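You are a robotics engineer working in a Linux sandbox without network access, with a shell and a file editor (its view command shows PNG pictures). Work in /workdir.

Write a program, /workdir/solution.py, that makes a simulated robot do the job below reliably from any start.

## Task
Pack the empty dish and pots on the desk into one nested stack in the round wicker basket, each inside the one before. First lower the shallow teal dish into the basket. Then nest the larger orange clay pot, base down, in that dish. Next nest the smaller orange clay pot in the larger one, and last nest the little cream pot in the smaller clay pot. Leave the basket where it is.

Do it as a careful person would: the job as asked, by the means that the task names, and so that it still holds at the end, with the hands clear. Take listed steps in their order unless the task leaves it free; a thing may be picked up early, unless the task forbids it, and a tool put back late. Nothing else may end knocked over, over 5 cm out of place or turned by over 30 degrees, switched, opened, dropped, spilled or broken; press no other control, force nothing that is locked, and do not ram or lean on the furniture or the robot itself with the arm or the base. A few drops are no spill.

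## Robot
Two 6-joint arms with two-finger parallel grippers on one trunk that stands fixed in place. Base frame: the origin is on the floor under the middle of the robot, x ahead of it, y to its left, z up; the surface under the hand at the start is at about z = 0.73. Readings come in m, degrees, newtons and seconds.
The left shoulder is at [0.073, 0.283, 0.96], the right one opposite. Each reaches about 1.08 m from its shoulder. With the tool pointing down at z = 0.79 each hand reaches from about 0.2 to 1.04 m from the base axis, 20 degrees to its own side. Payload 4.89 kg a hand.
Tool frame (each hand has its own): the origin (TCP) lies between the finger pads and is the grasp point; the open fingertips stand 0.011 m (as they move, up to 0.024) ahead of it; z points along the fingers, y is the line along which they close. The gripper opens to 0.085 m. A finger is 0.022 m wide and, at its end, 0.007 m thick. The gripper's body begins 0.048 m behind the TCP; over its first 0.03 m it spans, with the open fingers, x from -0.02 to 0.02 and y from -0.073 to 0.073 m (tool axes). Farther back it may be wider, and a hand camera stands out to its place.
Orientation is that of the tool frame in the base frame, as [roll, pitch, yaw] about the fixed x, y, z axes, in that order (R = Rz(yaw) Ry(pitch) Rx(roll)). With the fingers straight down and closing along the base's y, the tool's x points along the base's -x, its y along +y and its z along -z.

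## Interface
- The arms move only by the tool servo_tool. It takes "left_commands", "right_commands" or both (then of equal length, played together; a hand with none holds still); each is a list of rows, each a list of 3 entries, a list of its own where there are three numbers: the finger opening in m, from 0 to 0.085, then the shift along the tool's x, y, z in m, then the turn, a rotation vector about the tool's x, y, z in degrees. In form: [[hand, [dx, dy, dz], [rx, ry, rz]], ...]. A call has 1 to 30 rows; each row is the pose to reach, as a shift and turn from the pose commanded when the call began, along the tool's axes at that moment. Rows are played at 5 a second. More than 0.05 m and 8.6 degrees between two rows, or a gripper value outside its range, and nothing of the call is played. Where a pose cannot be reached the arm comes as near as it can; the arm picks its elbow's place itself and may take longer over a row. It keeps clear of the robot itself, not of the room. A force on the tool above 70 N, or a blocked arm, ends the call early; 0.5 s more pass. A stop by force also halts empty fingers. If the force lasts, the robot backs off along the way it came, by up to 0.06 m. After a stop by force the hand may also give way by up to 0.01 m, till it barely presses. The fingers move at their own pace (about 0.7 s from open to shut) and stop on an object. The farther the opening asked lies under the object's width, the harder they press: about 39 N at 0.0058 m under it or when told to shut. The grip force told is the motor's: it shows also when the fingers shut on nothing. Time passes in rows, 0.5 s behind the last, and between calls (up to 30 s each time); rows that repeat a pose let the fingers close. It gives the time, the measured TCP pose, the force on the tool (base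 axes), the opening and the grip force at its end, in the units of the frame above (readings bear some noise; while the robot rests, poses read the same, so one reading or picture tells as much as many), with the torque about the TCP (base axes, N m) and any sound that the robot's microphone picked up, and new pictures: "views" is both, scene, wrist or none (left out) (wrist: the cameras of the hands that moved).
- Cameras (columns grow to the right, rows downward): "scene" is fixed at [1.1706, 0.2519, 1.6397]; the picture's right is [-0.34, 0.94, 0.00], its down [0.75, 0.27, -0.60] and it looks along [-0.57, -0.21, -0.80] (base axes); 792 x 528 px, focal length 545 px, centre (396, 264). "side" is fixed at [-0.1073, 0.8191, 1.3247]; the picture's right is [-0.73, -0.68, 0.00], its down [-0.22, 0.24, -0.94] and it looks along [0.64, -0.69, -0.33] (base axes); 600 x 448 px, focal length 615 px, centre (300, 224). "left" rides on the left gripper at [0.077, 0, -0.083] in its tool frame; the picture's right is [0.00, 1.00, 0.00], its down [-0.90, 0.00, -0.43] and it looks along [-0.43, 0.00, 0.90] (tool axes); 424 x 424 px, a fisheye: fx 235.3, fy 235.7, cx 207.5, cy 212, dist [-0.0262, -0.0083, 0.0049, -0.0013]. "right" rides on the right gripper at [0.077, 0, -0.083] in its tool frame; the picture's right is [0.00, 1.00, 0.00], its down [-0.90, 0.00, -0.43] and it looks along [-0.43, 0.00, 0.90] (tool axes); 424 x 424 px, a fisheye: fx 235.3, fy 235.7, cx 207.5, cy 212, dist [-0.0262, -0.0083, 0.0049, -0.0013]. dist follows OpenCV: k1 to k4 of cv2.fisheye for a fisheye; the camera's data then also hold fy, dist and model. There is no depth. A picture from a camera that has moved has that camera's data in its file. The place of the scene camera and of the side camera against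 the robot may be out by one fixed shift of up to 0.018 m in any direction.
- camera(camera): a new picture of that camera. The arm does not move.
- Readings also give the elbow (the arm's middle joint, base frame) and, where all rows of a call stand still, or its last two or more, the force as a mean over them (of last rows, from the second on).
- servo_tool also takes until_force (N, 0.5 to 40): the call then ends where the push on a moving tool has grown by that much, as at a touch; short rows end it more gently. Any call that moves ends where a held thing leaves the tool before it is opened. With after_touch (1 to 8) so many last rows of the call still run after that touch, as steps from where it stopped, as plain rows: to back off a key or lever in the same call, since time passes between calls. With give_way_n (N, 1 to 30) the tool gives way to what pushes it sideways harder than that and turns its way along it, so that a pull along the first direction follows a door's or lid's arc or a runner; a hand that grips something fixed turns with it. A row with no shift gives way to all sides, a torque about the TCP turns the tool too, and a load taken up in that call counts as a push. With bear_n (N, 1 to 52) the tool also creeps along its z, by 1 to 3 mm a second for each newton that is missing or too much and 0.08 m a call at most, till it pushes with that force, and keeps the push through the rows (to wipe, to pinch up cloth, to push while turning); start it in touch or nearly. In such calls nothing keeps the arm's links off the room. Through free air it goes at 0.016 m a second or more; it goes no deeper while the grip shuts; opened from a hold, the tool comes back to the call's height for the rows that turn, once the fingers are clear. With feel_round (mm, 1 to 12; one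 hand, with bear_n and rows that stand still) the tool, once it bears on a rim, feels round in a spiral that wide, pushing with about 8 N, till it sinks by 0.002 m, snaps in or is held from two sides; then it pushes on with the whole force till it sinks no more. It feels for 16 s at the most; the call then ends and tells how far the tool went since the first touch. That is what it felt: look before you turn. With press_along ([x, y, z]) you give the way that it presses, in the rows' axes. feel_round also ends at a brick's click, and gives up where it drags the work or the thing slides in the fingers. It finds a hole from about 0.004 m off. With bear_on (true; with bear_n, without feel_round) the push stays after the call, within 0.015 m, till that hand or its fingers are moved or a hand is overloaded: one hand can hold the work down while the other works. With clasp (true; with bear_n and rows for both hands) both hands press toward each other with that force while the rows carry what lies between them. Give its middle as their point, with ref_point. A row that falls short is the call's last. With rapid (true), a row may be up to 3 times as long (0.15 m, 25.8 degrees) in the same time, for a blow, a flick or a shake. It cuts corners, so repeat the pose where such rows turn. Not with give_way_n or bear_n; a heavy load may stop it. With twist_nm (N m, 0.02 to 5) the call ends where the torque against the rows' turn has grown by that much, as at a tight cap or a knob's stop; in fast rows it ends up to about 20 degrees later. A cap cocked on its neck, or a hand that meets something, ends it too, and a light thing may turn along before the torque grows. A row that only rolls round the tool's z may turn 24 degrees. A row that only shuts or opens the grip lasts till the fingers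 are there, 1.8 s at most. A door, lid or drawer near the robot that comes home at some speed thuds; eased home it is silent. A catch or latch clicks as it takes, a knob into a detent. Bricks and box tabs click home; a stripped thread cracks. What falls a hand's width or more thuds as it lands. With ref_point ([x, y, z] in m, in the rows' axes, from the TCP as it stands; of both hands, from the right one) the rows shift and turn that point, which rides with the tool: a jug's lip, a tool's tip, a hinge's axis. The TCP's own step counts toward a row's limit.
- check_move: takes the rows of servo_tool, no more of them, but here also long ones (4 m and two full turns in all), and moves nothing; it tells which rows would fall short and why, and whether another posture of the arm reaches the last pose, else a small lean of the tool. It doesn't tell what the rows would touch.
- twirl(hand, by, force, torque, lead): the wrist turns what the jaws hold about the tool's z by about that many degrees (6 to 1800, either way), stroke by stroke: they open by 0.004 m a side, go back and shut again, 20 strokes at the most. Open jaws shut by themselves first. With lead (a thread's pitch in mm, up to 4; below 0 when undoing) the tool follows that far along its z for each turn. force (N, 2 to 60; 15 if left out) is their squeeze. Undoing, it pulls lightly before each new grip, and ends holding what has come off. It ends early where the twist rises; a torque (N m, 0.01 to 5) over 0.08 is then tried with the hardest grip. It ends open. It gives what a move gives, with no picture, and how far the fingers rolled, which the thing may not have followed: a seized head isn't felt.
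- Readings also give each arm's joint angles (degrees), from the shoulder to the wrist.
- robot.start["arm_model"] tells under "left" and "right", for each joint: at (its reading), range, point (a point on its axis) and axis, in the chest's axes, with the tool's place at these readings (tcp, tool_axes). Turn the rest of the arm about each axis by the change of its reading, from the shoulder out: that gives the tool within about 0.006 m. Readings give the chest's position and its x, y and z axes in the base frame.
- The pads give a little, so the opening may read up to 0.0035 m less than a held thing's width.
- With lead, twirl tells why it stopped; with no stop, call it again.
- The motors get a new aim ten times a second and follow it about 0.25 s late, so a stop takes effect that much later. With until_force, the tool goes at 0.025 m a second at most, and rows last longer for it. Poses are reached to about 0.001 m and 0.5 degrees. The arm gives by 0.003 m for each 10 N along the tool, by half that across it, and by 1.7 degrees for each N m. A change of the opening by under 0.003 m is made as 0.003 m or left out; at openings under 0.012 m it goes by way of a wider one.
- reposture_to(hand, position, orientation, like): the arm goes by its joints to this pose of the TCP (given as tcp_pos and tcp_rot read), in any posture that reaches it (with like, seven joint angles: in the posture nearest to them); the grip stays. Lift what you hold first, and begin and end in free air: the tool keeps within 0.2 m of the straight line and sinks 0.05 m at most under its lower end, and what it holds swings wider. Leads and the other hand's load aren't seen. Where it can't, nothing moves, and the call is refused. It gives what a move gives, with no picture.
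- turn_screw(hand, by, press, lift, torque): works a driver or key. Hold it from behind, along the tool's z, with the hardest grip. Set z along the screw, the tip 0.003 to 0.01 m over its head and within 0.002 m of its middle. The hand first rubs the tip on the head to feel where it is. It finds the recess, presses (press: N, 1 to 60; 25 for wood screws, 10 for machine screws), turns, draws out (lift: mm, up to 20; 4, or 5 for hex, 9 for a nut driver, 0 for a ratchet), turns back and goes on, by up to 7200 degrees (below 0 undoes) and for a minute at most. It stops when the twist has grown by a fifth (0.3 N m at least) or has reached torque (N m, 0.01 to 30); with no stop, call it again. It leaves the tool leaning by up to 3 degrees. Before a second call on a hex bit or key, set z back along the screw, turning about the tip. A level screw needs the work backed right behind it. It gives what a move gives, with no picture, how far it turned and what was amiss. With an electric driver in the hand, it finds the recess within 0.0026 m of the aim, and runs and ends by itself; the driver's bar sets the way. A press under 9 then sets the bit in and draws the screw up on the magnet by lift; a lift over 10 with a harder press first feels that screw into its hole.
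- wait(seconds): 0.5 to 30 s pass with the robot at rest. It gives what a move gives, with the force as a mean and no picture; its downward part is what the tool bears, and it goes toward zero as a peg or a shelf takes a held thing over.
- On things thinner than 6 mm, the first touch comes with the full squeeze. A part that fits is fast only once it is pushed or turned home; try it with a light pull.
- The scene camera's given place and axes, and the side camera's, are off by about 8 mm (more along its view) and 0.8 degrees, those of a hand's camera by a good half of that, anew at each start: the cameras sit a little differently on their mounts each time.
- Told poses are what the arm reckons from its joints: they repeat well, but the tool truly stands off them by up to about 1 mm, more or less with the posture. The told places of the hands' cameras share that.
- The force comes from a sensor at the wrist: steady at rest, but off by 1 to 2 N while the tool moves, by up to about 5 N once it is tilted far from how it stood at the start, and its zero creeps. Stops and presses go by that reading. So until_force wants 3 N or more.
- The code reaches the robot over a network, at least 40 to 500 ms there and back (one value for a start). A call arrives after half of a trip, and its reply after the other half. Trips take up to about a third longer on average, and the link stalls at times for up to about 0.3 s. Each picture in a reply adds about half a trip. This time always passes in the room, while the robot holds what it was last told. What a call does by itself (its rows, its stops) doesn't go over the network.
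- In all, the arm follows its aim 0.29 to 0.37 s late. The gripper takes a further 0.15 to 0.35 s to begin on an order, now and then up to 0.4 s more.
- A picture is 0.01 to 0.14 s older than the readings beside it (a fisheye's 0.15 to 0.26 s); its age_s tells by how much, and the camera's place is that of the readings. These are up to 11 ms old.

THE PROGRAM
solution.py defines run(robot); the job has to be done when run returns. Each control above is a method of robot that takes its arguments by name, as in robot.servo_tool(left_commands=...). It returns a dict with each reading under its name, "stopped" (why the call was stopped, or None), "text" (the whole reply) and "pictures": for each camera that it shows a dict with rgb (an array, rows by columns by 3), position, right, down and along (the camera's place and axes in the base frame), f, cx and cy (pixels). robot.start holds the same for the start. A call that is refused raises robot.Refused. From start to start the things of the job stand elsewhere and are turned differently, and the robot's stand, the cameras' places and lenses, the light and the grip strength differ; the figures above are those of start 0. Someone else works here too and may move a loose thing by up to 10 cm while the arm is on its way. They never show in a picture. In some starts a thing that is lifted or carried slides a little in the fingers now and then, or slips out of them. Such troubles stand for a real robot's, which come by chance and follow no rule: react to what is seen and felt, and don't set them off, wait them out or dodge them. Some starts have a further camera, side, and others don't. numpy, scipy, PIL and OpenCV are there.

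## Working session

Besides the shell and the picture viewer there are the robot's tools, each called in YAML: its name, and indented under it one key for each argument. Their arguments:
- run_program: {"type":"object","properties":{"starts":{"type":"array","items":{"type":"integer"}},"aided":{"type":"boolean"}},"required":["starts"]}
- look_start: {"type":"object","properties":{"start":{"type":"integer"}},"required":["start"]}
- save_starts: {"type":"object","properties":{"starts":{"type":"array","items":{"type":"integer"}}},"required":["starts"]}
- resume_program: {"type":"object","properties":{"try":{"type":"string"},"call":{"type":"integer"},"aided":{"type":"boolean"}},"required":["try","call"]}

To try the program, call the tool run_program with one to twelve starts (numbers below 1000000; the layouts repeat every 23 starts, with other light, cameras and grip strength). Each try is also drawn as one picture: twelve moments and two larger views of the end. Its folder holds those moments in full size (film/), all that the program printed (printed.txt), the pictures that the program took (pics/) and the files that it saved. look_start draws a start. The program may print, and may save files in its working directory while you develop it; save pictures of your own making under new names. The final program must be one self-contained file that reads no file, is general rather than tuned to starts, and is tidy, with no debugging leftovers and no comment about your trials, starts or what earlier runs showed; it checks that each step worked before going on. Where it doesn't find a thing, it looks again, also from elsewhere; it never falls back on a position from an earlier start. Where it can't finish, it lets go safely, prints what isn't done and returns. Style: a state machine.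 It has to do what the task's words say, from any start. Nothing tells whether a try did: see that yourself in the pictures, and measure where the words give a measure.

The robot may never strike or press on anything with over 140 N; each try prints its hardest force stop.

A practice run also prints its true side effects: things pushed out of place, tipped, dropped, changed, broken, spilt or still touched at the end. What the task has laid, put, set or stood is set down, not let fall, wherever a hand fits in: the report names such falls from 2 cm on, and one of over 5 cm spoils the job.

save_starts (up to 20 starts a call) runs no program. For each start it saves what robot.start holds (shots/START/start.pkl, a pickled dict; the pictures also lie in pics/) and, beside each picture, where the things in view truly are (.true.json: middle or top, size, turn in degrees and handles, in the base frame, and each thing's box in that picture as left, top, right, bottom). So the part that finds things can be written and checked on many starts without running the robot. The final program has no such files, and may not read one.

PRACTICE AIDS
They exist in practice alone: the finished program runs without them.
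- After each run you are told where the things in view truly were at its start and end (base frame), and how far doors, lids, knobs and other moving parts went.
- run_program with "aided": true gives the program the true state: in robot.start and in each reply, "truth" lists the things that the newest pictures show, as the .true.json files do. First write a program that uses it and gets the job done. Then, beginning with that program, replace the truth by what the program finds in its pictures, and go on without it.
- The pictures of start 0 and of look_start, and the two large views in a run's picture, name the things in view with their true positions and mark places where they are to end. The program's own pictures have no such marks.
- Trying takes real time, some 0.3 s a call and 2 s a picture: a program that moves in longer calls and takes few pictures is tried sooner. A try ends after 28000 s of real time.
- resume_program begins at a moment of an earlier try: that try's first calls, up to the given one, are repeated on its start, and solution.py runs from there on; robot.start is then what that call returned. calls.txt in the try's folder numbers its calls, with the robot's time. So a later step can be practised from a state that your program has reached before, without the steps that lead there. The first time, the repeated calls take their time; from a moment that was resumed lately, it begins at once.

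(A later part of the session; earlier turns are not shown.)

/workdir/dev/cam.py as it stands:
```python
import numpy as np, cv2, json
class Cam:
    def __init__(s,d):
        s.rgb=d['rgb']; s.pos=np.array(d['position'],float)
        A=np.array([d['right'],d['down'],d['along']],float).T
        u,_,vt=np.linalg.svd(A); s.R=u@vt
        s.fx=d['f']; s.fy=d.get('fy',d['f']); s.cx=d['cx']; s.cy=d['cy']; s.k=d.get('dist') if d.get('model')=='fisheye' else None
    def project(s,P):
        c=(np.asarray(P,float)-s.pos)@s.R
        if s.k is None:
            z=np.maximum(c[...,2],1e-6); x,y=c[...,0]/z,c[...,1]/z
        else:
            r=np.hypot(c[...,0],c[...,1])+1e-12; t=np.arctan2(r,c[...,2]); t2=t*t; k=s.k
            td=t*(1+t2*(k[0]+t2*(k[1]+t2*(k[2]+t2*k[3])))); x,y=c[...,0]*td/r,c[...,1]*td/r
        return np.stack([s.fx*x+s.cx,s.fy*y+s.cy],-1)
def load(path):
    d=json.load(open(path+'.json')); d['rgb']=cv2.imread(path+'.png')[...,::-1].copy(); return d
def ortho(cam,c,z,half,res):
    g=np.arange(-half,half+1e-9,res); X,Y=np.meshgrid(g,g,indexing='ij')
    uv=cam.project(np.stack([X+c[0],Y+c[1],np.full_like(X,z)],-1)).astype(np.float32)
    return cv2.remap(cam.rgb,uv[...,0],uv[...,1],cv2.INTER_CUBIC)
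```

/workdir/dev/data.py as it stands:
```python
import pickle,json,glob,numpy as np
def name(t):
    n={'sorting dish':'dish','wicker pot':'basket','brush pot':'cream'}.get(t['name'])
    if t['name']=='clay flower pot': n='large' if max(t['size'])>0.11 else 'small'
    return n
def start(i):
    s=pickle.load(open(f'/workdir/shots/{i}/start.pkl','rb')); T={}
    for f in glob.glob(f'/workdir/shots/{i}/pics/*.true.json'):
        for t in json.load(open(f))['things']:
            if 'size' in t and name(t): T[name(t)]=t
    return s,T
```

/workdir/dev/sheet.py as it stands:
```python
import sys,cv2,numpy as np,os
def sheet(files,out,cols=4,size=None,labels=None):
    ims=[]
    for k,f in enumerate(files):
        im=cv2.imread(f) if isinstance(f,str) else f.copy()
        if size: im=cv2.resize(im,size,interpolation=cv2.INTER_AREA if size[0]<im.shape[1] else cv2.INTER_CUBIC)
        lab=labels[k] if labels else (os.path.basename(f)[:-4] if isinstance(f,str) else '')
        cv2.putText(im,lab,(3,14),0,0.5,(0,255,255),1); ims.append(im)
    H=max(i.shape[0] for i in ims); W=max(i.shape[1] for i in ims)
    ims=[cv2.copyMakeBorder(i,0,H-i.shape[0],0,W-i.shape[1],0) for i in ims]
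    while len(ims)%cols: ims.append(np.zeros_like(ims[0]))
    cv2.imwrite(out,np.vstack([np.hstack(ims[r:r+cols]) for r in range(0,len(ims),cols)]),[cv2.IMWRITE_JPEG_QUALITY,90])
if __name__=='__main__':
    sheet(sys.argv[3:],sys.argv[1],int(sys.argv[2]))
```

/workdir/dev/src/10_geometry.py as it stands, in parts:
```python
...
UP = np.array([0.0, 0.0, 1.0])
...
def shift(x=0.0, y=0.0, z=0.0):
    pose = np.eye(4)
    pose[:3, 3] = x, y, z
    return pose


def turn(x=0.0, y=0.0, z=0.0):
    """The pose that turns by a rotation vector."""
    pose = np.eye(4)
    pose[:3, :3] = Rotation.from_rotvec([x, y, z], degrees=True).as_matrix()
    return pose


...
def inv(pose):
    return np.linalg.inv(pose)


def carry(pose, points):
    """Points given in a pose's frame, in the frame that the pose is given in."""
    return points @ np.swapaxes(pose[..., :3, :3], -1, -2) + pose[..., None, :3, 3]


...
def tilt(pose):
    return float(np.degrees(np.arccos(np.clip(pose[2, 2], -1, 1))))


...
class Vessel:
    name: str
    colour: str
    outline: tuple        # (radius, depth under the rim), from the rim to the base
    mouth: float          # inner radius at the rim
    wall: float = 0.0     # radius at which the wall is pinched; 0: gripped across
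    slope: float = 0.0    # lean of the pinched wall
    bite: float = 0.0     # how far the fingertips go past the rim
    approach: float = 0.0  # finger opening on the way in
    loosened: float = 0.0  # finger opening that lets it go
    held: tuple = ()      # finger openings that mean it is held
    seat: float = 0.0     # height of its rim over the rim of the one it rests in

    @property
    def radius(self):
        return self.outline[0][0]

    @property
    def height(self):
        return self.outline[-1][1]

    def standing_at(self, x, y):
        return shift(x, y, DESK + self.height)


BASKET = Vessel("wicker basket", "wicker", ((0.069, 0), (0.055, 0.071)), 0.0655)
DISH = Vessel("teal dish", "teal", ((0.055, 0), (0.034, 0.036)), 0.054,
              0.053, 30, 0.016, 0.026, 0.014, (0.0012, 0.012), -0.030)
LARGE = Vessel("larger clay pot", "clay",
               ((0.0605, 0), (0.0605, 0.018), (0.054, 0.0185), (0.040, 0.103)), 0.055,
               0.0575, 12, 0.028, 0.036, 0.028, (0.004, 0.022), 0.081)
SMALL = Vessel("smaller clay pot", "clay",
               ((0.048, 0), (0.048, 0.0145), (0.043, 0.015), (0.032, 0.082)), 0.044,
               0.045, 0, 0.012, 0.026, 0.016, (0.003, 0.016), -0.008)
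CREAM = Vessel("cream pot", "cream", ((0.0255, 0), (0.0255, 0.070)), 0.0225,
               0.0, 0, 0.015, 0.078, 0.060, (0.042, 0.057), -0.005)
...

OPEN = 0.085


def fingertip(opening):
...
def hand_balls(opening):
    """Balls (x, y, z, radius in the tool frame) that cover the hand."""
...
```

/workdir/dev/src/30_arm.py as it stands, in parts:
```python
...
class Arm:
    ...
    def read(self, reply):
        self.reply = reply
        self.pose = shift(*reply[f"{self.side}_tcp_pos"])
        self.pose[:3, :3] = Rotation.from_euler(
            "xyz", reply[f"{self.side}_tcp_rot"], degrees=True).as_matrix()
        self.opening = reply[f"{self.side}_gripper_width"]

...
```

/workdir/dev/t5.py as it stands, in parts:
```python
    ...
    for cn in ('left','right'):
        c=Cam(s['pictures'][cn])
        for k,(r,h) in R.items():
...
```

View /workdir/dev/out/a.png

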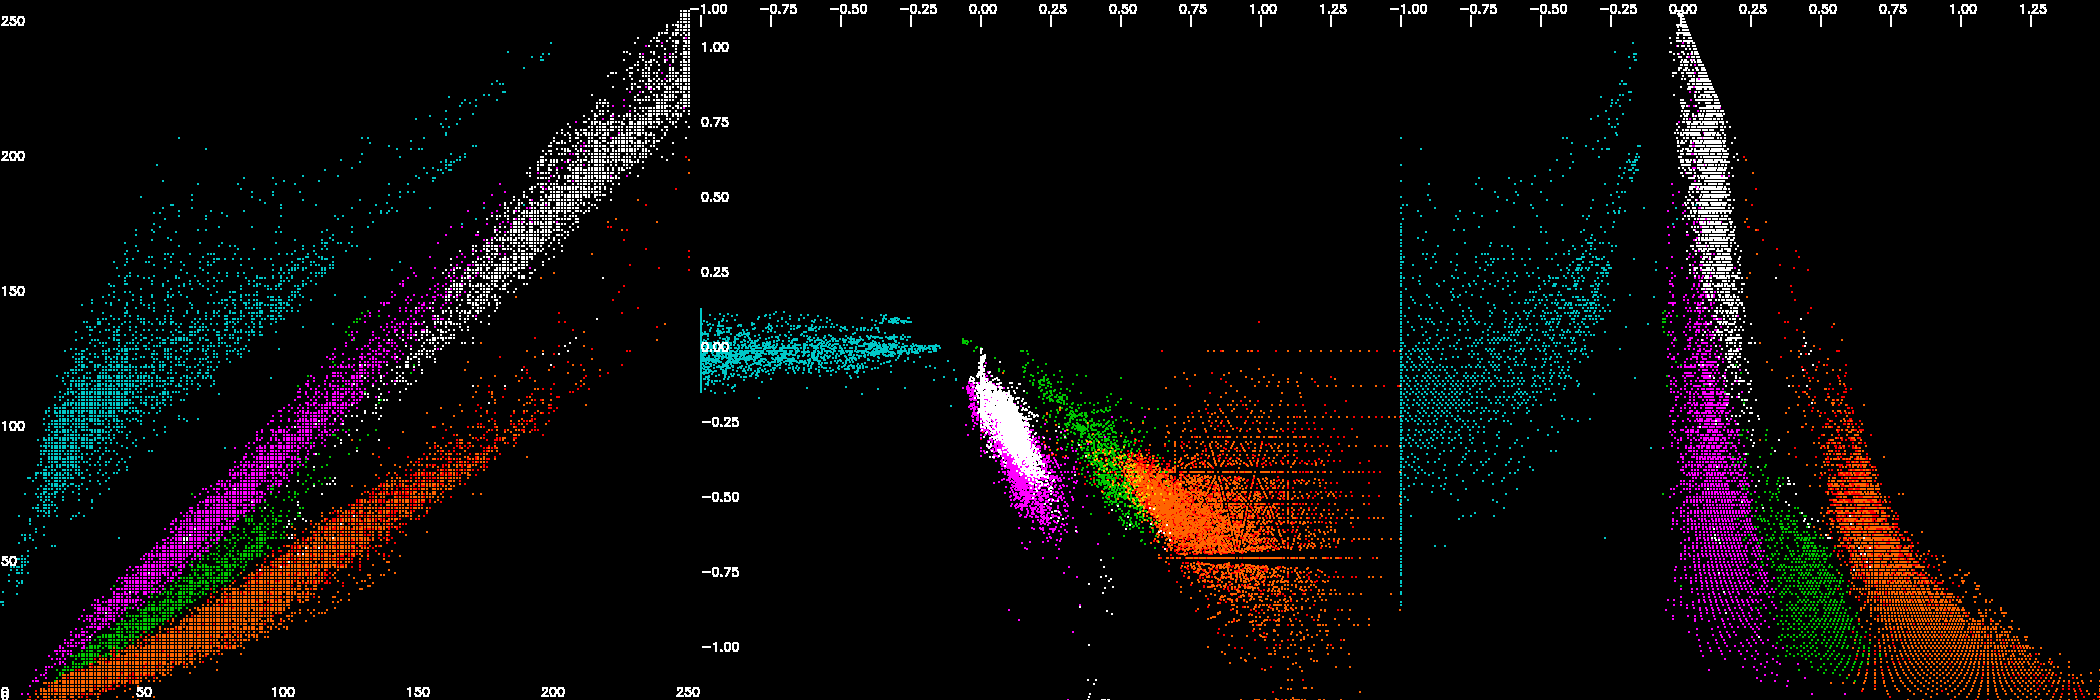

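```bash
cd /workdir && cat > dev/src/20_vision.py <<'E'
# ---------------------------------------------------------------- pictures

def ramp(value, zero, one):
    return np.clip((value - zero) / (one - zero), 0, 1)


def unit(vectors):
    return vectors / (np.linalg.norm(vectors, axis=-1, keepdims=True) + 1e-12)


def likeness(colour, rgb):
    """How well pixels match a colour, from 0 to 1."""
    red, green, blue = np.moveaxis(rgb, -1, 0)
    redness, blueness = (red + 8) / (green + 16), (blue + 8) / (green + 8)
    if colour == "teal":
        return ramp((red + 12) / (green + 8), 0.95, 0.85) * ramp(blueness, 1.4, 1.2)
    if colour == "clay":
        return ramp(redness, 1.32, 1.46) * ramp(blueness, 1.1, 0.9)
    if colour == "wicker":
        return (ramp(redness, 1.05, 1.16) * ramp(redness, 1.6, 1.42)
                * ramp(blueness, 1.0, 0.9) * ramp(green, 150, 110))
    return ramp(redness, 0.72, 0.84) * ramp(redness, 1.26, 1.14) * ramp(blueness, 0.99, 0.92)


TEALER, REDDER, DARKER = np.array([-1.5, 1.5, 0]), np.array([1.2, -1.6, 0]), np.array([0, -1.0, 0])


class View:
    """A picture, the pose of its camera, and which of its pixels show the room."""

    def __init__(self, picture, mount=None, tool=None, opening=None):
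        self.picture = picture
        self.rgb = cv2.GaussianBlur(picture["rgb"].astype(np.float32), (0, 0), 0.7)
        self.camera = shift(*picture["position"])
        axes = np.array([picture["right"], picture["down"], picture["along"]]).T
        self.camera[:3, :3] = Rotation.from_matrix(axes).as_matrix()
        self.fisheye = picture.get("model") == "fisheye"
        self.focus = np.array([picture["f"], picture.get("fy", picture["f"])])
        self.middle = np.array([picture["cx"], picture["cy"]])
        self.on_hand = tool is not None
        if self.on_hand:
            self.camera = self.camera @ mount
        self.eye = self.camera[:3, 3]
        self.clear = np.ones(self.rgb.shape[:2], np.float32)
        if self.fisheye:
            rows, columns = np.indices(self.clear.shape)
            self.clear *= np.hypot(columns - self.middle[0], rows - self.middle[1]) < self.focus[0]
        if self.on_hand:
            self.cover(tool, hand_balls(opening)[:FRONT_BALLS])

    def cover(self, tool, balls):
        centres = carry(tool, balls[:, :3])
        sizes = self.focus[0] * np.arcsin(balls[:, 3] / np.linalg.norm(centres - self.eye, axis=1))
        for pixel, size in zip(self.project(centres), sizes):
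            cv2.circle(self.clear, tuple(pixel.round().astype(int).tolist()), int(size), 0, -1)

    def project(self, points):
        local = (points - self.eye) @ self.camera[:3, :3]
        if self.fisheye:
            off = np.linalg.norm(local[..., :2], axis=-1) + 1e-12
            angle = np.arctan2(off, local[..., 2])
            scale = angle * np.polyval([*self.picture["dist"][::-1], 1], angle ** 2) / off
        else:
            scale = 1 / np.maximum(local[..., 2], 1e-6)
        return local[..., :2] * scale[..., None] * self.focus + self.middle

    def sample(self, points, *images):
        """What each image shows where these points lie; 0 outside of it."""
        pixels = self.project(points).astype(np.float32).reshape(-1, 2)
        count = len(pixels)
        pixels = np.resize(pixels, (count // 256 + 1, 256, 2)).clip(-9, 9999)
        return [cv2.remap(image, pixels, None, cv2.INTER_LINEAR)
                .reshape(-1, *image.shape[2:])[:count].reshape(points.shape[:-1] + image.shape[2:])
                for image in images]


# ---------------------------------------------------------------- outlines

def pierces(drum, eye, points, until):
    """Whether the rays from the eye through the points (at 1) meet a drum before `until`."""
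    (top, high), (bottom, low) = drum
    ray = points - eye
    climb = np.where(np.abs(ray[..., 2]) < 1e-9, 1e-9, ray[..., 2])
    ends = (-high - eye[..., 2]) / climb, (-low - eye[..., 2]) / climb
    first, last = np.maximum(np.minimum(*ends), 0), np.minimum(np.maximum(*ends), until)
    flare = (top - bottom) / (low - high)
    radius, growth = top + flare * (eye[..., 2] + high), flare * climb
    a = (ray[..., :2] ** 2).sum(-1) - growth ** 2
    b = (ray[..., :2] * eye[..., :2]).sum(-1) - radius * growth
    c = (eye[..., :2] ** 2).sum(-1) - radius ** 2
    nearest = np.clip(-b / np.maximum(a, 1e-12), first, last)
    return (first < last) & (np.min([(a * s + 2 * b) * s + c for s in (first, nearest, last)], 0) < 0)


def hides(vessel, pose, eye, points, until=1.0):
    """Which points a vessel hides from the eye; what shows through its mouth is not hidden."""
    eye, points = carry(inv(pose), eye[None])[0], carry(inv(pose), points)
    hidden = np.any([pierces(drum, eye, points, until) for drum in vessel.drums], 0)
    if until > 1:
        return hidden
    entry = eye + (points - eye) * (eye[2] / (eye[2] - points[..., 2:] + 1e-12))
    return hidden & ~((np.linalg.norm(entry[..., :2], axis=-1) < vessel.mouth) & (eye[2] > 0))


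def ring(count):
    angle = np.linspace(0, 2 * np.pi, count, endpoint=False)
    return np.stack([np.cos(angle), np.sin(angle), 0 * angle], -1)


def outward(points, tangents, eye, inside):
    """Directions across an edge as the eye sees it, away from a point inside."""
    across = unit(np.cross(tangents, points - eye))
    return across * np.sign((across * (points - inside)).sum(-1, keepdims=True))


def silhouette(vessel, eye, count):
    """For eyes (n, 1, 3) in a vessel's frame: points round its outline, the outward
    direction at each, and which of them do lie on the outline."""
    spokes, parts = ring(count), []
    for drum in vessel.drums:
        (top, high), (bottom, low) = drum
        skirt = top + (top - bottom) / (low - high) * (eye[..., 2] + high)
        facing = (eye * spokes).sum(-1) > skirt
        edges = [(top * spokes - high * UP, np.cross(UP, spokes), facing != (eye[..., 2] > -high)),
                 (bottom * spokes - low * UP, np.cross(UP, spokes), facing != (eye[..., 2] < -low))]
        level = np.linalg.norm(eye[..., :2], axis=-1) + 1e-12
        number = int(np.ceil(count * (low - high) / (2 * np.pi * top)))
        shares = (np.arange(number)[:, None] + 0.5) / number
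        for side in (-1, 1):
            angle = np.arctan2(eye[..., 1], eye[..., 0]) + side * np.arccos(np.clip(skirt / level, -1, 1))
            spoke = np.stack([np.cos(angle), np.sin(angle), 0 * angle], -1)
            flank = (bottom - top) * spoke - (low - high) * UP
            edges.append((top * spoke - high * UP + shares * flank, flank, np.abs(skirt) < level))
        for points, tangents, shown in edges:
            across = outward(points, tangents, eye, -(high + low) / 2 * UP)
            for other in vessel.drums:
                if other != drum:
                    shown = shown & ~pierces(other, eye, points + 0.001 * across, 9.0)
            parts.append((np.broadcast_to(points, across.shape), across,
                          np.broadcast_to(shown, across.shape[:-1])))
    return [np.concatenate(column, 1) for column in zip(*parts)]


def rim_circle(radius, eye, count):
    """The same for a circle round the mouth."""
    points = radius * ring(count)
    across = outward(points, np.cross(UP, points), eye, 0)
    shown = np.broadcast_to(eye[..., 2] > 0.015, across.shape[:-1])
    return np.broadcast_to(points, across.shape), across, shown


def edges_of(vessel, eye, count, sunk=False):
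    """The edges by which a vessel is known, each with the way its inner side differs.
    A pot that has sunk into another shows only its rim."""
    if vessel is CREAM:
        found = [(rim_circle(vessel.mouth, eye, count), DARKER)]
        if sunk:
            found.append((rim_circle(vessel.radius, eye, count), -REDDER))
        return found
    if sunk and vessel is SMALL:
        return [(rim_circle(vessel.radius, eye, count), -DARKER)]
    contrast = {"teal": TEALER, "clay": REDDER, "wicker": DARKER}[vessel.colour]
    return [(silhouette(vessel, eye, count), contrast)]


# ---------------------------------------------------------------- finding and measuring

def match(vessel, poses, view):
    """For each pose: the summed evidence along the vessel's outline, and how much of it shows."""
    eye = carry(inv(poses), view.eye[None])
    (points, across, shown), contrast = edges_of(vessel, eye, 16)[0]
    margin = min(0.009, vessel.radius / 4)
    inner, clear_in = view.sample(carry(poses, points - margin * across), view.rgb, view.clear)
    outer, clear_out = view.sample(carry(poses, points + margin * across), view.rgb, view.clear)
    weight = shown * clear_in * clear_out / shown.sum(1, keepdims=True).clip(1)
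    step = (inner - outer) @ contrast / (np.maximum(inner, outer)[..., :2].mean(-1) + 20)
    evidence = likeness(vessel.colour, inner) * ramp(step, 0.03, 0.2)
    if vessel is CREAM:
        evidence *= ramp(likeness("clay", outer), 1, 0)
    else:
        evidence *= 1 - likeness(vessel.colour, outer)
    return (weight * evidence).sum(1), weight.sum(1)


@dataclass
class Sighting:
    pose: np.ndarray
    support: float          # share of the visible outline that has an edge on it
    seen: float             # share of the outline that is visible
    certainty: np.ndarray   # inverse covariance of its place

    @property
    def good(self):
        return self.support > 0.6 and self.seen > 0.25


def edge_offsets(vessel, pose, view, reach, others, sunk):
    """Rows (point, outward direction, how far out the picture's edge lies, its weight,
    tolerance) for the visible outline, and the share of the outline that is visible."""
    rows, total = [], 0
    eye = carry(inv(pose), view.eye[None])[None]
    pixel = np.linalg.norm(eye) / view.focus[0]
    offsets = np.linspace(-1, 1, 33) * (reach + 3 * pixel)
    gap = int(np.clip(round(1.5 * pixel / (offsets[1] - offsets[0])), 1, 6))
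    for (points, across, shown), contrast in edges_of(vessel, eye, 72, sunk):
        points, across = carry(pose, points[shown]), across[shown] @ pose[:3, :3].T
        total += len(points)
        rgb, clear = view.sample(points[:, None] + offsets[:, None] * across[:, None],
                                 view.rgb, view.clear)
        visible = clear[:, 12:21].min(1) > 0.5
        for other, where in others.items():
            blends = other.colour == vessel.colour and not sunk
            for aside in (0, 0.003):
                visible &= ~hides(other, where, view.eye, points + aside * across, 9.0 if blends else 1.0)
        inner, outer = rgb[:, :-2 * gap], rgb[:, 2 * gap:]
        fall = (inner - outer) @ contrast / (rgb[..., :2].mean(-1).max(1, keepdims=True) + 20)
        fall *= clear[:, :-2 * gap] * clear[:, 2 * gap:]
        fitting = ndimage.maximum_filter1d(likeness(vessel.colour, rgb), 4 * gap + 1)[:, :-2 * gap]
        fall *= 0.2 + 0.8 * fitting
        places = offsets[gap:-gap]
        best = (fall * (1 - 0.5 * (places / offsets[-1]) ** 2)).argmax(1)
        near = np.abs(np.arange(len(places)) - best[:, None]) <= gap
        peak = near * np.maximum(fall - 0.6 * fall.max(1, keepdims=True, where=near, initial=0), 0)
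        found = (peak @ places) / (peak.sum(1) + 1e-12)
        weight = ramp(fall[np.arange(len(best)), best], 0.02, 0.10)
        rows.append(np.c_[points, across, found, weight, np.full(len(best), 0.0005 + 0.6 * pixel)][visible])
    rows = np.concatenate(rows)
    return rows, len(rows) / max(total, 1)


def measure(vessel, guess, views, slack, others=None, sunk=False):
    """Fit a vessel's outline to the edges in the pictures. The slack tells how far it may be
    from the guess: level, in height, and in tilt. Others are vessels that may hide it."""
    level, height, lean = slack
    stiffness = np.array([level, level, height, *[np.radians(lean)] * 2, 1e-4]).clip(1e-5) ** -2.0
    state, pose = np.zeros(6), guess
    widest = min(1.5 * level + np.radians(lean) * vessel.height / 2, 0.4 * vessel.radius)
    for reach in np.r_[widest, np.geomspace(widest, 0.0015, 5)]:
        parts = [edge_offsets(vessel, pose, view, reach, others or {}, sunk) for view in views]
        rows = np.concatenate([part[0] for part in parts])
        across, found, weight, tolerance = rows[:, 3:6], rows[:, 6], rows[:, 7], rows[:, 8]
        levers = np.c_[across, np.cross(rows[:, :3] - pose[:3, 3], across)]
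        change = np.zeros(6)
        for spread in np.geomspace(reach, reach / 4, 4):
            trust = weight / (1 + ((found - levers @ change) / (tolerance + spread)) ** 2) ** 2
            trust = trust / (2 * tolerance) ** 2
            normal = levers.T @ (trust[:, None] * levers) + np.diag(stiffness)
            change = np.linalg.solve(normal, levers.T @ (trust * found) - stiffness * state)
        state = state + change
        pose = shift(*guess[:3, 3] + state[:3]) @ turn(*np.degrees(state[3:])) @ shift(*-guess[:3, 3]) @ guess
    agree = weight * (np.abs(found - levers @ change) < 1.8 * tolerance)
    return Sighting(pose, agree.sum() / max(len(rows), 1), max(part[1] for part in parts),
                    np.linalg.inv(np.linalg.inv(normal)[:3, :3]))


def candidates(vessel, views, poses, others, count=4):
    """The likeliest of these poses, no two of them close together."""
    likely = np.zeros(len(poses), bool)
    for view in views:
        tinted = likeness(vessel.colour, view.rgb) * view.clear
        if vessel is CREAM:
            green = view.rgb[..., 1]
            tinted *= green < 0.8 * ndimage.maximum_filter(green, 61)
        likely |= view.sample(poses[:, :3, 3], cv2.blur(tinted, (7, 7)))[0] > 0.3
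    for other, where in others.items():
        likely &= np.linalg.norm(poses[:, :2, 3] - where[:2, 3], axis=1) > other.radius + vessel.radius / 2
    poses, best = poses[likely], []
    if len(poses):
        evidence, shown = np.sum([match(vessel, poses, view) for view in views], 0)
        scores = evidence / (shown + 0.4)
        while len(best) < count and scores.max() > 0.15:
            best.append((poses[scores.argmax()], scores.max()))
            scores[np.linalg.norm(poses[:, :2, 3] - best[-1][0][:2, 3], axis=1) < 0.03] = 0
    return best


def desk_places(vessel, step=0.008):
    x, y = np.mgrid[0.45:1.15:step, -0.55:0.65:step].reshape(2, -1)
    poses = np.tile(vessel.standing_at(0, 0), (len(x), 1, 1))
    poses[:, 0, 3], poses[:, 1, 3] = x, y
    return poses


E
python3 - <<'E'
import re
p='/workdir/dev/src/10_geometry.py'; s=open(p).read()
s=s.replace('''    def standing_at(self, x, y):''','''    @property
    def drums(self):
        return tuple(zip(self.outline[::2], self.outline[1::2]))

    def standing_at(self, x, y):''')
s=s.replace('''OPEN = 0.085
''','''OPEN = 0.085
FRONT_BALLS = 11  # so many of the hand's balls lie in front of its camera
''')
open(p,'w').write(s)
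E
cat > dev/lib.py <<'E'
import sys,glob; sys.path.insert(0,'/workdir/dev')
exec(''.join(open(f).read() for f in sorted(glob.glob('/workdir/dev/src/*.py'))))
from data import start
from cam import load
from sheet import sheet
np.set_printoptions(suppress=True,precision=4,linewidth=200)
V=dict(basket=BASKET,dish=DISH,large=LARGE,small=SMALL,cream=CREAM)
def tool_of(r,side):
    p=shift(*r[f'{side}_tcp_pos']); p[:3,:3]=Rotation.from_euler('xyz',r[f'{side}_tcp_rot'],degrees=True).as_matrix(); return p
def views_of(s):
    return {n:(View(p,np.eye(4),tool_of(s,n),s[n+'_gripper_width']) if n in('left','right') else View(p)) for n,p in s['pictures'].items()}
def draw(view,items,k=2,mask=True):
    im=view.picture['rgb'][...,::-1].copy(); im=cv2.resize(im,None,fx=k,fy=k,interpolation=cv2.INTER_CUBIC)
    if mask:
        c,_=cv2.findContours(cv2.resize((view.clear>0.5).astype(np.uint8),None,fx=k,fy=k),cv2.RETR_LIST,cv2.CHAIN_APPROX_NONE); cv2.drawContours(im,c,-1,(255,0,255),1)
    for it in items:
        v,pose=it[:2]; sunk=it[2] if len(it)>2 else False; others=it[3] if len(it)>3 else {}
        rows,_=edge_offsets(v,pose,view,0.0015,others,sunk)
        for r in rows:
            u=(view.project(r[:3])+0.5)*k-0.5; ok=r[7]>0.5 and abs(r[6])<1.8*r[8]
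            cv2.circle(im,(int(u[0]*8),int(u[1]*8)),8,(0,255,0) if ok else (255,0,0),-1,cv2.LINE_AA,3)
    return im
E
cat > dev/t6.py <<'E'
from lib import *
import time
bad=0
for i in range(int(sys.argv[1]),int(sys.argv[2])):
    s,T=start(i); vs=views_of(s); t=time.time(); out=[]
    for n in ('dish','large','small','basket','cream'):
        v=V[n]; c=candidates(v,list(vs.values()),desk_places(v),{})
        e=[np.linalg.norm(p[:2,3]-T[n]['centre'][:2]) for p,_ in c]
        k=[j for j,x in enumerate(e) if x<0.025]
        right=c[k[0]][1] if k else 0; wrong=max([sc for j,(p,sc) in enumerate(c) if j not in k]+[0])
        out.append('%s %.2f/%.2f e%2.0f%s'%(n,right,wrong,1000*e[k[0]] if k else -1,' !' if wrong>=right else '  '))
    print(i,len(vs),' '.join(out),'%.1fs'%(time.time()-t))
E
cd dev && python3 t6.py 0 40
```

```text
0 4 dish 0.58/0.46 e 6   large 0.57/0.34 e 9   small 0.62/0.52 e 7   basket 0.60/0.32 e13   cream 0.63/0.47 e 7   0.9s
1 4 dish 0.75/0.33 e 3   large 0.81/0.38 e 6   small 0.83/0.55 e 3   basket 0.62/0.27 e 5   cream 0.73/0.54 e 5   1.1s
2 4 dish 0.70/0.24 e 0   large 0.67/0.34 e 2   small 0.78/0.42 e 5   basket 0.48/0.23 e 6   cream 0.65/0.48 e 3   1.3s
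3 4 dish 0.50/0.36 e 9   large 0.64/0.36 e 7   small 0.66/0.45 e 7   basket 0.54/0.33 e10   cream 0.68/0.50 e 7   0.9s
4 4 dish 0.61/0.28 e21   large 0.61/0.40 e 4   small 0.65/0.52 e 4   basket 0.31/0.27 e 8   cream 0.62/0.51 e 6   1.6s
5 4 dish 0.79/0.25 e 1   large 0.75/0.39 e 7   small 0.79/0.48 e 7   basket 0.57/0.28 e 4   cream 0.80/0.53 e 5   0.9s
6 4 dish 0.61/0.40 e 8   large 0.56/0.35 e 4   small 0.50/0.40 e 6   basket 0.45/0.28 e11   cream 0.50/0.59 e17 ! 1.4s
7 4 dish 0.80/0.20 e14   large 0.66/0.40 e 9   small 0.72/0.52 e 4   basket 0.53/0.24 e11   cream 0.65/0.59 e 9   0.8s
8 4 dish 0.65/0.30 e 7   large 0.48/0.32 e17   small 0.60/0.45 e11   basket 0.47/0.26 e24   cream 0.54/0.49 e10   0.7s
9 4 dish 0.68/0.26 e 4   large 0.71/0.34 e 5   small 0.71/0.48 e 1   basket 0.50/0.23 e 3   cream 0.72/0.63 e 3   1.1s
10 4 dish 0.59/0.25 e 4   large 0.76/0.36 e 5   small 0.73/0.52 e 7   basket 0.44/0.19 e 3   cream 0.55/0.49 e 2   0.9s
11 4 dish 0.72/0.36 e 2   large 0.63/0.35 e 3   small 0.76/0.45 e 6   basket 0.50/0.31 e 4   cream 0.72/0.45 e 3   0.9s
12 4 dish 0.56/0.43 e 4   large 0.74/0.35 e 5   small 0.54/0.44 e13   basket 0.55/0.28 e10   cream 0.58/0.45 e 1   0.9s
13 4 dish 0.63/0.23 e11   large 0.75/0.40 e 9   small 0.75/0.42 e 9   basket 0.38/0.22 e16   cream 0.62/0.67 e17 ! 1.3s
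14 4 dish 0.68/0.28 e 3   large 0.61/0.36 e10   small 0.65/0.52 e 6   basket 0.53/0.20 e13   cream 0.61/0.49 e 5   0.9s
15 4 dish 0.64/0.25 e12   large 0.65/0.38 e13   small 0.65/0.52 e 7   basket 0.45/0.33 e 9   cream 0.65/0.60 e12   1.3s
16 4 dish 0.70/0.38 e 8   large 0.65/0.35 e 1   small 0.70/0.44 e 4   basket 0.40/0.31 e 7   cream 0.54/0.69 e11 ! 1.1s
17 4 dish 0.67/0.35 e 6   large 0.64/0.32 e 7   small 0.72/0.49 e 2   basket 0.39/0.30 e10   cream 0.57/0.53 e10   1.4s
18 4 dish 0.64/0.22 e 8   large 0.57/0.31 e19   small 0.60/0.45 e 6   basket 0.54/0.29 e15   cream 0.67/0.49 e 1   0.7s
19 4 dish 0.85/0.24 e10   large 0.78/0.36 e 7   small 0.90/0.45 e 7   basket 0.44/0.20 e 8   cream 0.77/0.60 e 6   1.0s
20 4 dish 0.45/0.42 e16   large 0.71/0.34 e 7   small 0.63/0.53 e 6   basket 0.47/0.30 e 7   cream 0.56/0.41 e 2   0.9s
21 4 dish 0.77/0.43 e 7   large 0.71/0.35 e 4   small 0.84/0.57 e 7   basket 0.59/0.29 e 2   cream 0.67/0.58 e 6   0.9s
22 4 dish 0.73/0.28 e 8   large 0.64/0.35 e14   small 0.73/0.56 e 6   basket 0.55/0.23 e12   cream 0.66/0.46 e 4   1.4s
23 4 dish 0.64/0.43 e16   large 0.56/0.31 e13   small 0.57/0.49 e 1   basket 0.50/0.28 e 3   cream 0.59/0.35 e 9   0.7s
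24 4 dish 0.90/0.28 e13   large 0.81/0.36 e 6   small 0.84/0.44 e 9   basket 0.47/0.20 e11   cream 0.66/0.51 e 6   1.2s
25 4 dish 0.72/0.41 e11   large 0.62/0.32 e 6   small 0.71/0.50 e 5   basket 0.40/0.23 e13   cream 0.59/0.51 e15   0.9s
26 4 dish 0.77/0.24 e 1   large 0.77/0.35 e 4   small 0.76/0.46 e 4   basket 0.65/0.24 e 3   cream 0.69/0.68 e 2   0.9s
27 4 dish 0.70/0.21 e14   large 0.84/0.38 e 4   small 0.84/0.43 e10   basket 0.61/0.22 e 5   cream 0.69/0.51 e 8   0.8s
28 4 dish 0.72/0.21 e12   large 0.72/0.34 e 9   small 0.68/0.38 e 4   basket 0.56/0.23 e 8   cream 0.71/0.46 e 3   0.8s
29 4 dish 0.63/0.44 e 4   large 0.62/0.31 e 4   small 0.66/0.46 e 6   basket 0.47/0.25 e 5   cream 0.55/0.67 e16 ! 1.3s
30 4 dish 0.76/0.27 e 8   large 0.70/0.36 e 5   small 0.80/0.43 e12   basket 0.44/0.24 e 5   cream 0.69/0.47 e 3   1.0s
31 4 dish 0.65/0.31 e 1   large 0.68/0.35 e10   small 0.71/0.39 e 0   basket 0.46/0.27 e 3   cream 0.47/0.63 e10 ! 0.9s
32 4 dish 0.75/0.27 e 8   large 0.79/0.35 e 6   small 0.76/0.49 e 8   basket 0.58/0.26 e11   cream 0.73/0.55 e 8   0.8s
33 4 dish 0.43/0.52 e10 ! large 0.53/0.36 e 3   small 0.52/0.44 e13   basket 0.37/0.40 e10 ! cream 0.45/0.42 e 8   0.8s
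34 4 dish 0.63/0.34 e12   large 0.54/0.36 e 5   small 0.57/0.42 e 6   basket 0.44/0.26 e 8   cream 0.54/0.57 e 3 ! 1.1s
35 4 dish 0.57/0.19 e20   large 0.58/0.41 e 4   small 0.68/0.46 e 9   basket 0.43/0.24 e 2   cream 0.53/0.64 e 7 ! 0.9s
36 4 dish 0.75/0.22 e16   large 0.68/0.34 e10   small 0.66/0.50 e19   basket 0.47/0.35 e 4   cream 0.61/0.62 e 7 ! 0.9s
37 4 dish 0.84/0.33 e 3   large 0.69/0.32 e10   small 0.78/0.45 e 6   basket 0.59/0.24 e 5   cream 0.72/0.52 e 6   0.8s
38 4 dish 0.52/0.50 e 7   large 0.54/0.35 e22   small 0.46/0.53 e 7 ! basket 0.48/0.31 e16   cream 0.52/0.48 e16   0.8s
39 4 dish 0.65/0.22 e10   large 0.66/0.43 e 1   small 0.77/0.51 e 5   basket 0.41/0.29 e15   cream 0.54/0.54 e17 ! 0.9s
```

```bash
cd /workdir/dev && cat > t7.py <<'E'
from lib import *
import time
ims=[]
for i in range(int(sys.argv[1]),int(sys.argv[2])):
    s,T=start(i); vs=views_of(s); t=time.time(); out=[]; items={k:[] for k in vs}
    TP={V[n]:V[n].standing_at(*T[n]['centre'][:2]) for n in V}
    for n in ('dish','large','small','basket','cream'):
        v=V[n]; c=candidates(v,list(vs.values()),desk_places(v),{})
        R=[];W=[]
        for p,sc in c:
            ms={k:measure(v,p,[w],(0.015,0.006,0.3)) for k,w in vs.items()}
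            ok=np.linalg.norm(p[:2,3]-T[n]['centre'][:2])<0.025
            ev=np.sum([match(v,m.pose[None],vs[k]) for k,m in ms.items()],0)[:,0]
            q=sum(m.support*m.seen for m in ms.values())/(0.3+sum(m.seen for m in ms.values()))
            (R if ok else W).append((q*ev[0]/(ev[1]+0.3),q,ev[0]/(ev[1]+0.3)))
            if ok:
                for k,m in ms.items(): items[k].append((v,m.pose))
        r=max(R); w=max(W+[(0,0,0)])
        out.append('%s %.2f,%.2f/%.2f,%.2f%s'%(n[:3],r[1],r[2],w[1],w[2],' !' if w[0]>=r[0]*0.8 else '  '))
    print(i,' '.join(out),'%.1fs'%(time.time()-t))
    if len(ims)<6: ims+=[draw(vs[k],items[k]) for k in('left','right')]
sheet([x[200:700] for x in ims],'out/a.jpg',2)
E
python3 t7.py 0 40
```

```text
0 dis 0.89,0.89/0.83,0.87 ! lar 0.87,0.88/0.69,0.63   sma 0.93,0.93/0.93,0.93 ! bas 0.78,0.74/0.77,0.74 ! cre 0.93,0.80/0.49,0.43   1.7s
1 dis 0.84,0.85/0.84,0.85 ! lar 0.92,0.92/0.92,0.92 ! sma 0.92,0.93/0.92,0.93 ! bas 0.82,0.66/0.84,0.67 ! cre 0.93,0.92/0.57,0.50   2.0s
2 dis 0.88,0.83/0.89,0.83 ! lar 0.90,0.86/0.90,0.86 ! sma 0.93,0.93/0.39,0.62   bas 0.76,0.56/0.78,0.52 ! cre 0.93,0.80/0.53,0.37   2.1s
3 dis 0.76,0.80/0.77,0.81 ! lar 0.92,0.90/0.92,0.90 ! sma 0.93,0.93/0.93,0.93 ! bas 0.77,0.67/0.77,0.67 ! cre 0.77,0.76/0.65,0.37   1.7s
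4 dis 0.91,0.91/0.91,0.91 ! lar 0.92,0.88/0.41,0.41   sma 0.89,0.91/0.90,0.91 ! bas 0.75,0.42/0.73,0.41 ! cre 0.92,0.82/0.52,0.38   2.3s
5 dis 0.92,0.93/0.92,0.93 ! lar 0.93,0.91/0.93,0.91 ! sma 0.93,0.92/0.93,0.91 ! bas 0.80,0.64/0.81,0.64 ! cre 0.92,0.93/0.55,0.52   1.7s
6 dis 0.92,0.93/0.92,0.93 ! lar 0.79,0.82/0.80,0.83 ! sma 0.93,0.93/0.40,0.52   bas 0.76,0.65/0.78,0.64 ! cre 0.78,0.71/0.56,0.51   2.2s
7 dis 0.91,0.91/0.91,0.91 ! lar 0.90,0.88/0.90,0.88 ! sma 0.93,0.93/0.93,0.93 ! bas 0.78,0.59/0.77,0.59 ! cre 0.93,0.78/0.52,0.50   1.6s
8 dis 0.85,0.90/0.85,0.90 ! lar 0.89,0.88/0.89,0.88 ! sma 0.93,0.93/0.93,0.93 ! bas 0.74,0.63/0.75,0.62 ! cre 0.89,0.75/0.51,0.36   1.6s
9 dis 0.86,0.85/0.86,0.85 ! lar 0.88,0.83/0.88,0.83 ! sma 0.92,0.92/0.92,0.92 ! bas 0.77,0.49/0.79,0.50 ! cre 0.92,0.83/0.56,0.55   1.9s
10 dis 0.79,0.82/0.30,0.26   lar 0.92,0.89/0.92,0.89 ! sma 0.89,0.90/0.42,0.60   bas 0.78,0.51/0.73,0.41   cre 0.92,0.70/0.52,0.45   1.8s
11 dis 0.91,0.91/0.92,0.91 ! lar 0.91,0.90/0.91,0.90 ! sma 0.93,0.93/0.93,0.93 ! bas 0.73,0.60/0.74,0.59 ! cre 0.93,0.89/0.58,0.55   1.7s
12 dis 0.81,0.88/0.81,0.89 ! lar 0.93,0.92/0.93,0.92 ! sma 0.92,0.92/0.71,0.67   bas 0.79,0.64/0.79,0.64 ! cre 0.93,0.82/0.51,0.43   1.7s
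13 dis 0.84,0.85/0.83,0.85 ! lar 0.92,0.83/0.38,0.48   sma 0.92,0.92/0.39,0.53   bas 0.71,0.40/0.67,0.37 ! cre 0.89,0.85/0.56,0.66   2.2s
14 dis 0.89,0.92/0.89,0.92 ! lar 0.89,0.89/0.89,0.89 ! sma 0.93,0.93/0.93,0.93 ! bas 0.76,0.66/0.70,0.59 ! cre 0.74,0.58/0.41,0.43   1.7s
15 dis 0.83,0.85/0.84,0.85 ! lar 0.89,0.88/0.44,0.39   sma 0.93,0.93/0.43,0.57   bas 0.79,0.41/0.78,0.42 ! cre 0.89,0.85/0.60,0.58   2.1s
16 dis 0.79,0.93/0.79,0.93 ! lar 0.90,0.80/0.90,0.80 ! sma 0.93,0.92/0.93,0.92 ! bas 0.69,0.45/0.69,0.43 ! cre 0.69,0.69/0.58,0.72 ! 1.9s
17 dis 0.86,0.85/0.86,0.85 ! lar 0.86,0.84/0.86,0.84 ! sma 0.92,0.93/0.92,0.93 ! bas 0.81,0.42/0.81,0.42 ! cre 0.89,0.70/0.64,0.56   2.2s
18 dis 0.79,0.84/0.79,0.84 ! lar 0.89,0.90/0.32,0.39   sma 0.93,0.93/0.93,0.93 ! bas 0.82,0.68/0.83,0.67 ! cre 0.93,0.84/0.71,0.70   1.5s
19 dis 0.90,0.91/0.90,0.91 ! lar 0.89,0.87/0.29,0.43   sma 0.93,0.93/0.47,0.60   bas 0.73,0.40/0.73,0.41 ! cre 0.88,0.73/0.52,0.51   2.0s
20 dis 0.91,0.91/0.88,0.88 ! lar 0.92,0.89/0.92,0.89 ! sma 0.91,0.91/0.90,0.91 ! bas 0.73,0.68/0.72,0.65 ! cre 0.92,0.79/0.44,0.40   1.8s
21 dis 0.77,0.83/0.67,0.75   lar 0.88,0.86/0.88,0.86 ! sma 0.93,0.93/0.49,0.60   bas 0.78,0.59/0.79,0.60 ! cre 0.90,0.86/0.57,0.56   1.8s
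22 dis 0.85,0.88/0.86,0.87 ! lar 0.91,0.89/0.33,0.40   sma 0.93,0.93/0.93,0.93 ! bas 0.78,0.61/0.77,0.61 ! cre 0.88,0.78/0.49,0.43   2.3s
23 dis 0.86,0.87/0.86,0.87 ! lar 0.87,0.85/0.36,0.42   sma 0.93,0.93/0.93,0.93 ! bas 0.71,0.68/0.74,0.67 ! cre 0.93,0.66/0.55,0.41   1.5s
24 dis 0.93,0.93/0.93,0.93 ! lar 0.87,0.88/0.89,0.88 ! sma 0.93,0.93/0.47,0.64   bas 0.81,0.56/0.56,0.35   cre 0.91,0.81/0.50,0.59   2.1s
25 dis 0.88,0.91/0.88,0.91 ! lar 0.92,0.89/0.88,0.89 ! sma 0.93,0.92/0.93,0.92 ! bas 0.74,0.58/0.75,0.58 ! cre 0.91,0.92/0.47,0.55   1.8s
26 dis 0.85,0.88/0.85,0.90 ! lar 0.87,0.86/0.87,0.86 ! sma 0.93,0.92/0.93,0.92 ! bas 0.79,0.65/0.81,0.65 ! cre 0.93,0.79/0.60,0.63   1.9s
27 dis 0.79,0.84/0.79,0.84 ! lar 0.90,0.89/0.32,0.46   sma 0.89,0.89/0.42,0.53   bas 0.77,0.72/0.75,0.73 ! cre 0.93,0.75/0.56,0.50   1.9s
28 dis 0.89,0.93/0.90,0.93 ! lar 0.86,0.85/0.90,0.88 ! sma 0.93,0.92/0.93,0.92 ! bas 0.78,0.69/0.79,0.69 ! cre 0.93,0.93/0.44,0.43   1.7s
29 dis 0.92,0.90/0.92,0.91 ! lar 0.84,0.81/0.84,0.81 ! sma 0.93,0.93/0.93,0.93 ! bas 0.76,0.44/0.76,0.45 ! cre 0.91,0.75/0.61,0.75   2.3s
30 dis 0.81,0.83/0.81,0.83 ! lar 0.86,0.84/0.86,0.84 ! sma 0.93,0.93/0.43,0.55   bas 0.79,0.45/0.77,0.44 ! cre 0.90,0.76/0.52,0.47   2.0s
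31 dis 0.88,0.93/0.88,0.93 ! lar 0.82,0.81/0.82,0.81 ! sma 0.93,0.90/0.39,0.50   bas 0.77,0.60/0.77,0.60 ! cre 0.83,0.68/0.63,0.65   1.9s
32 dis 0.82,0.83/0.82,0.83 ! lar 0.88,0.86/0.88,0.87 ! sma 0.93,0.93/0.93,0.93 ! bas 0.77,0.59/0.79,0.59 ! cre 0.90,0.92/0.55,0.57   1.8s
33 dis 0.89,0.92/0.90,0.92 ! lar 0.90,0.89/0.90,0.89 ! sma 0.93,0.93/0.93,0.93 ! bas 0.79,0.64/0.80,0.64 ! cre 0.74,0.62/0.62,0.66 ! 1.8s
34 dis 0.89,0.92/0.90,0.92 ! lar 0.89,0.89/0.89,0.89 ! sma 0.87,0.86/0.87,0.86 ! bas 0.80,0.51/0.79,0.52 ! cre 0.66,0.59/0.61,0.68 ! 2.0s
35 dis 0.79,0.82/0.73,0.77 ! lar 0.89,0.88/0.89,0.88 ! sma 0.93,0.93/0.39,0.57   bas 0.79,0.50/0.78,0.50 ! cre 0.93,0.87/0.49,0.68   1.9s
36 dis 0.90,0.89/0.90,0.89 ! lar 0.93,0.90/0.93,0.90 ! sma 0.93,0.93/0.41,0.58   bas 0.70,0.57/0.71,0.57 ! cre 0.93,0.82/0.53,0.67   2.0s
37 dis 0.89,0.93/0.90,0.93 ! lar 0.91,0.91/0.91,0.91 ! sma 0.92,0.92/0.92,0.92 ! bas 0.77,0.59/0.76,0.59 ! cre 0.92,0.86/0.53,0.51   1.7s
38 dis 0.82,0.89/0.82,0.90 ! lar 0.93,0.88/0.31,0.37   sma 0.92,0.92/0.68,0.64   bas 0.77,0.62/0.74,0.61 ! cre 0.93,0.89/0.57,0.45   1.9s
39 dis 0.79,0.81/0.79,0.82 ! lar 0.87,0.88/0.87,0.88 ! sma 0.92,0.90/0.43,0.63   bas 0.65,0.42/0.63,0.43 ! cre 0.80,0.78/0.59,0.59   1.8s
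```

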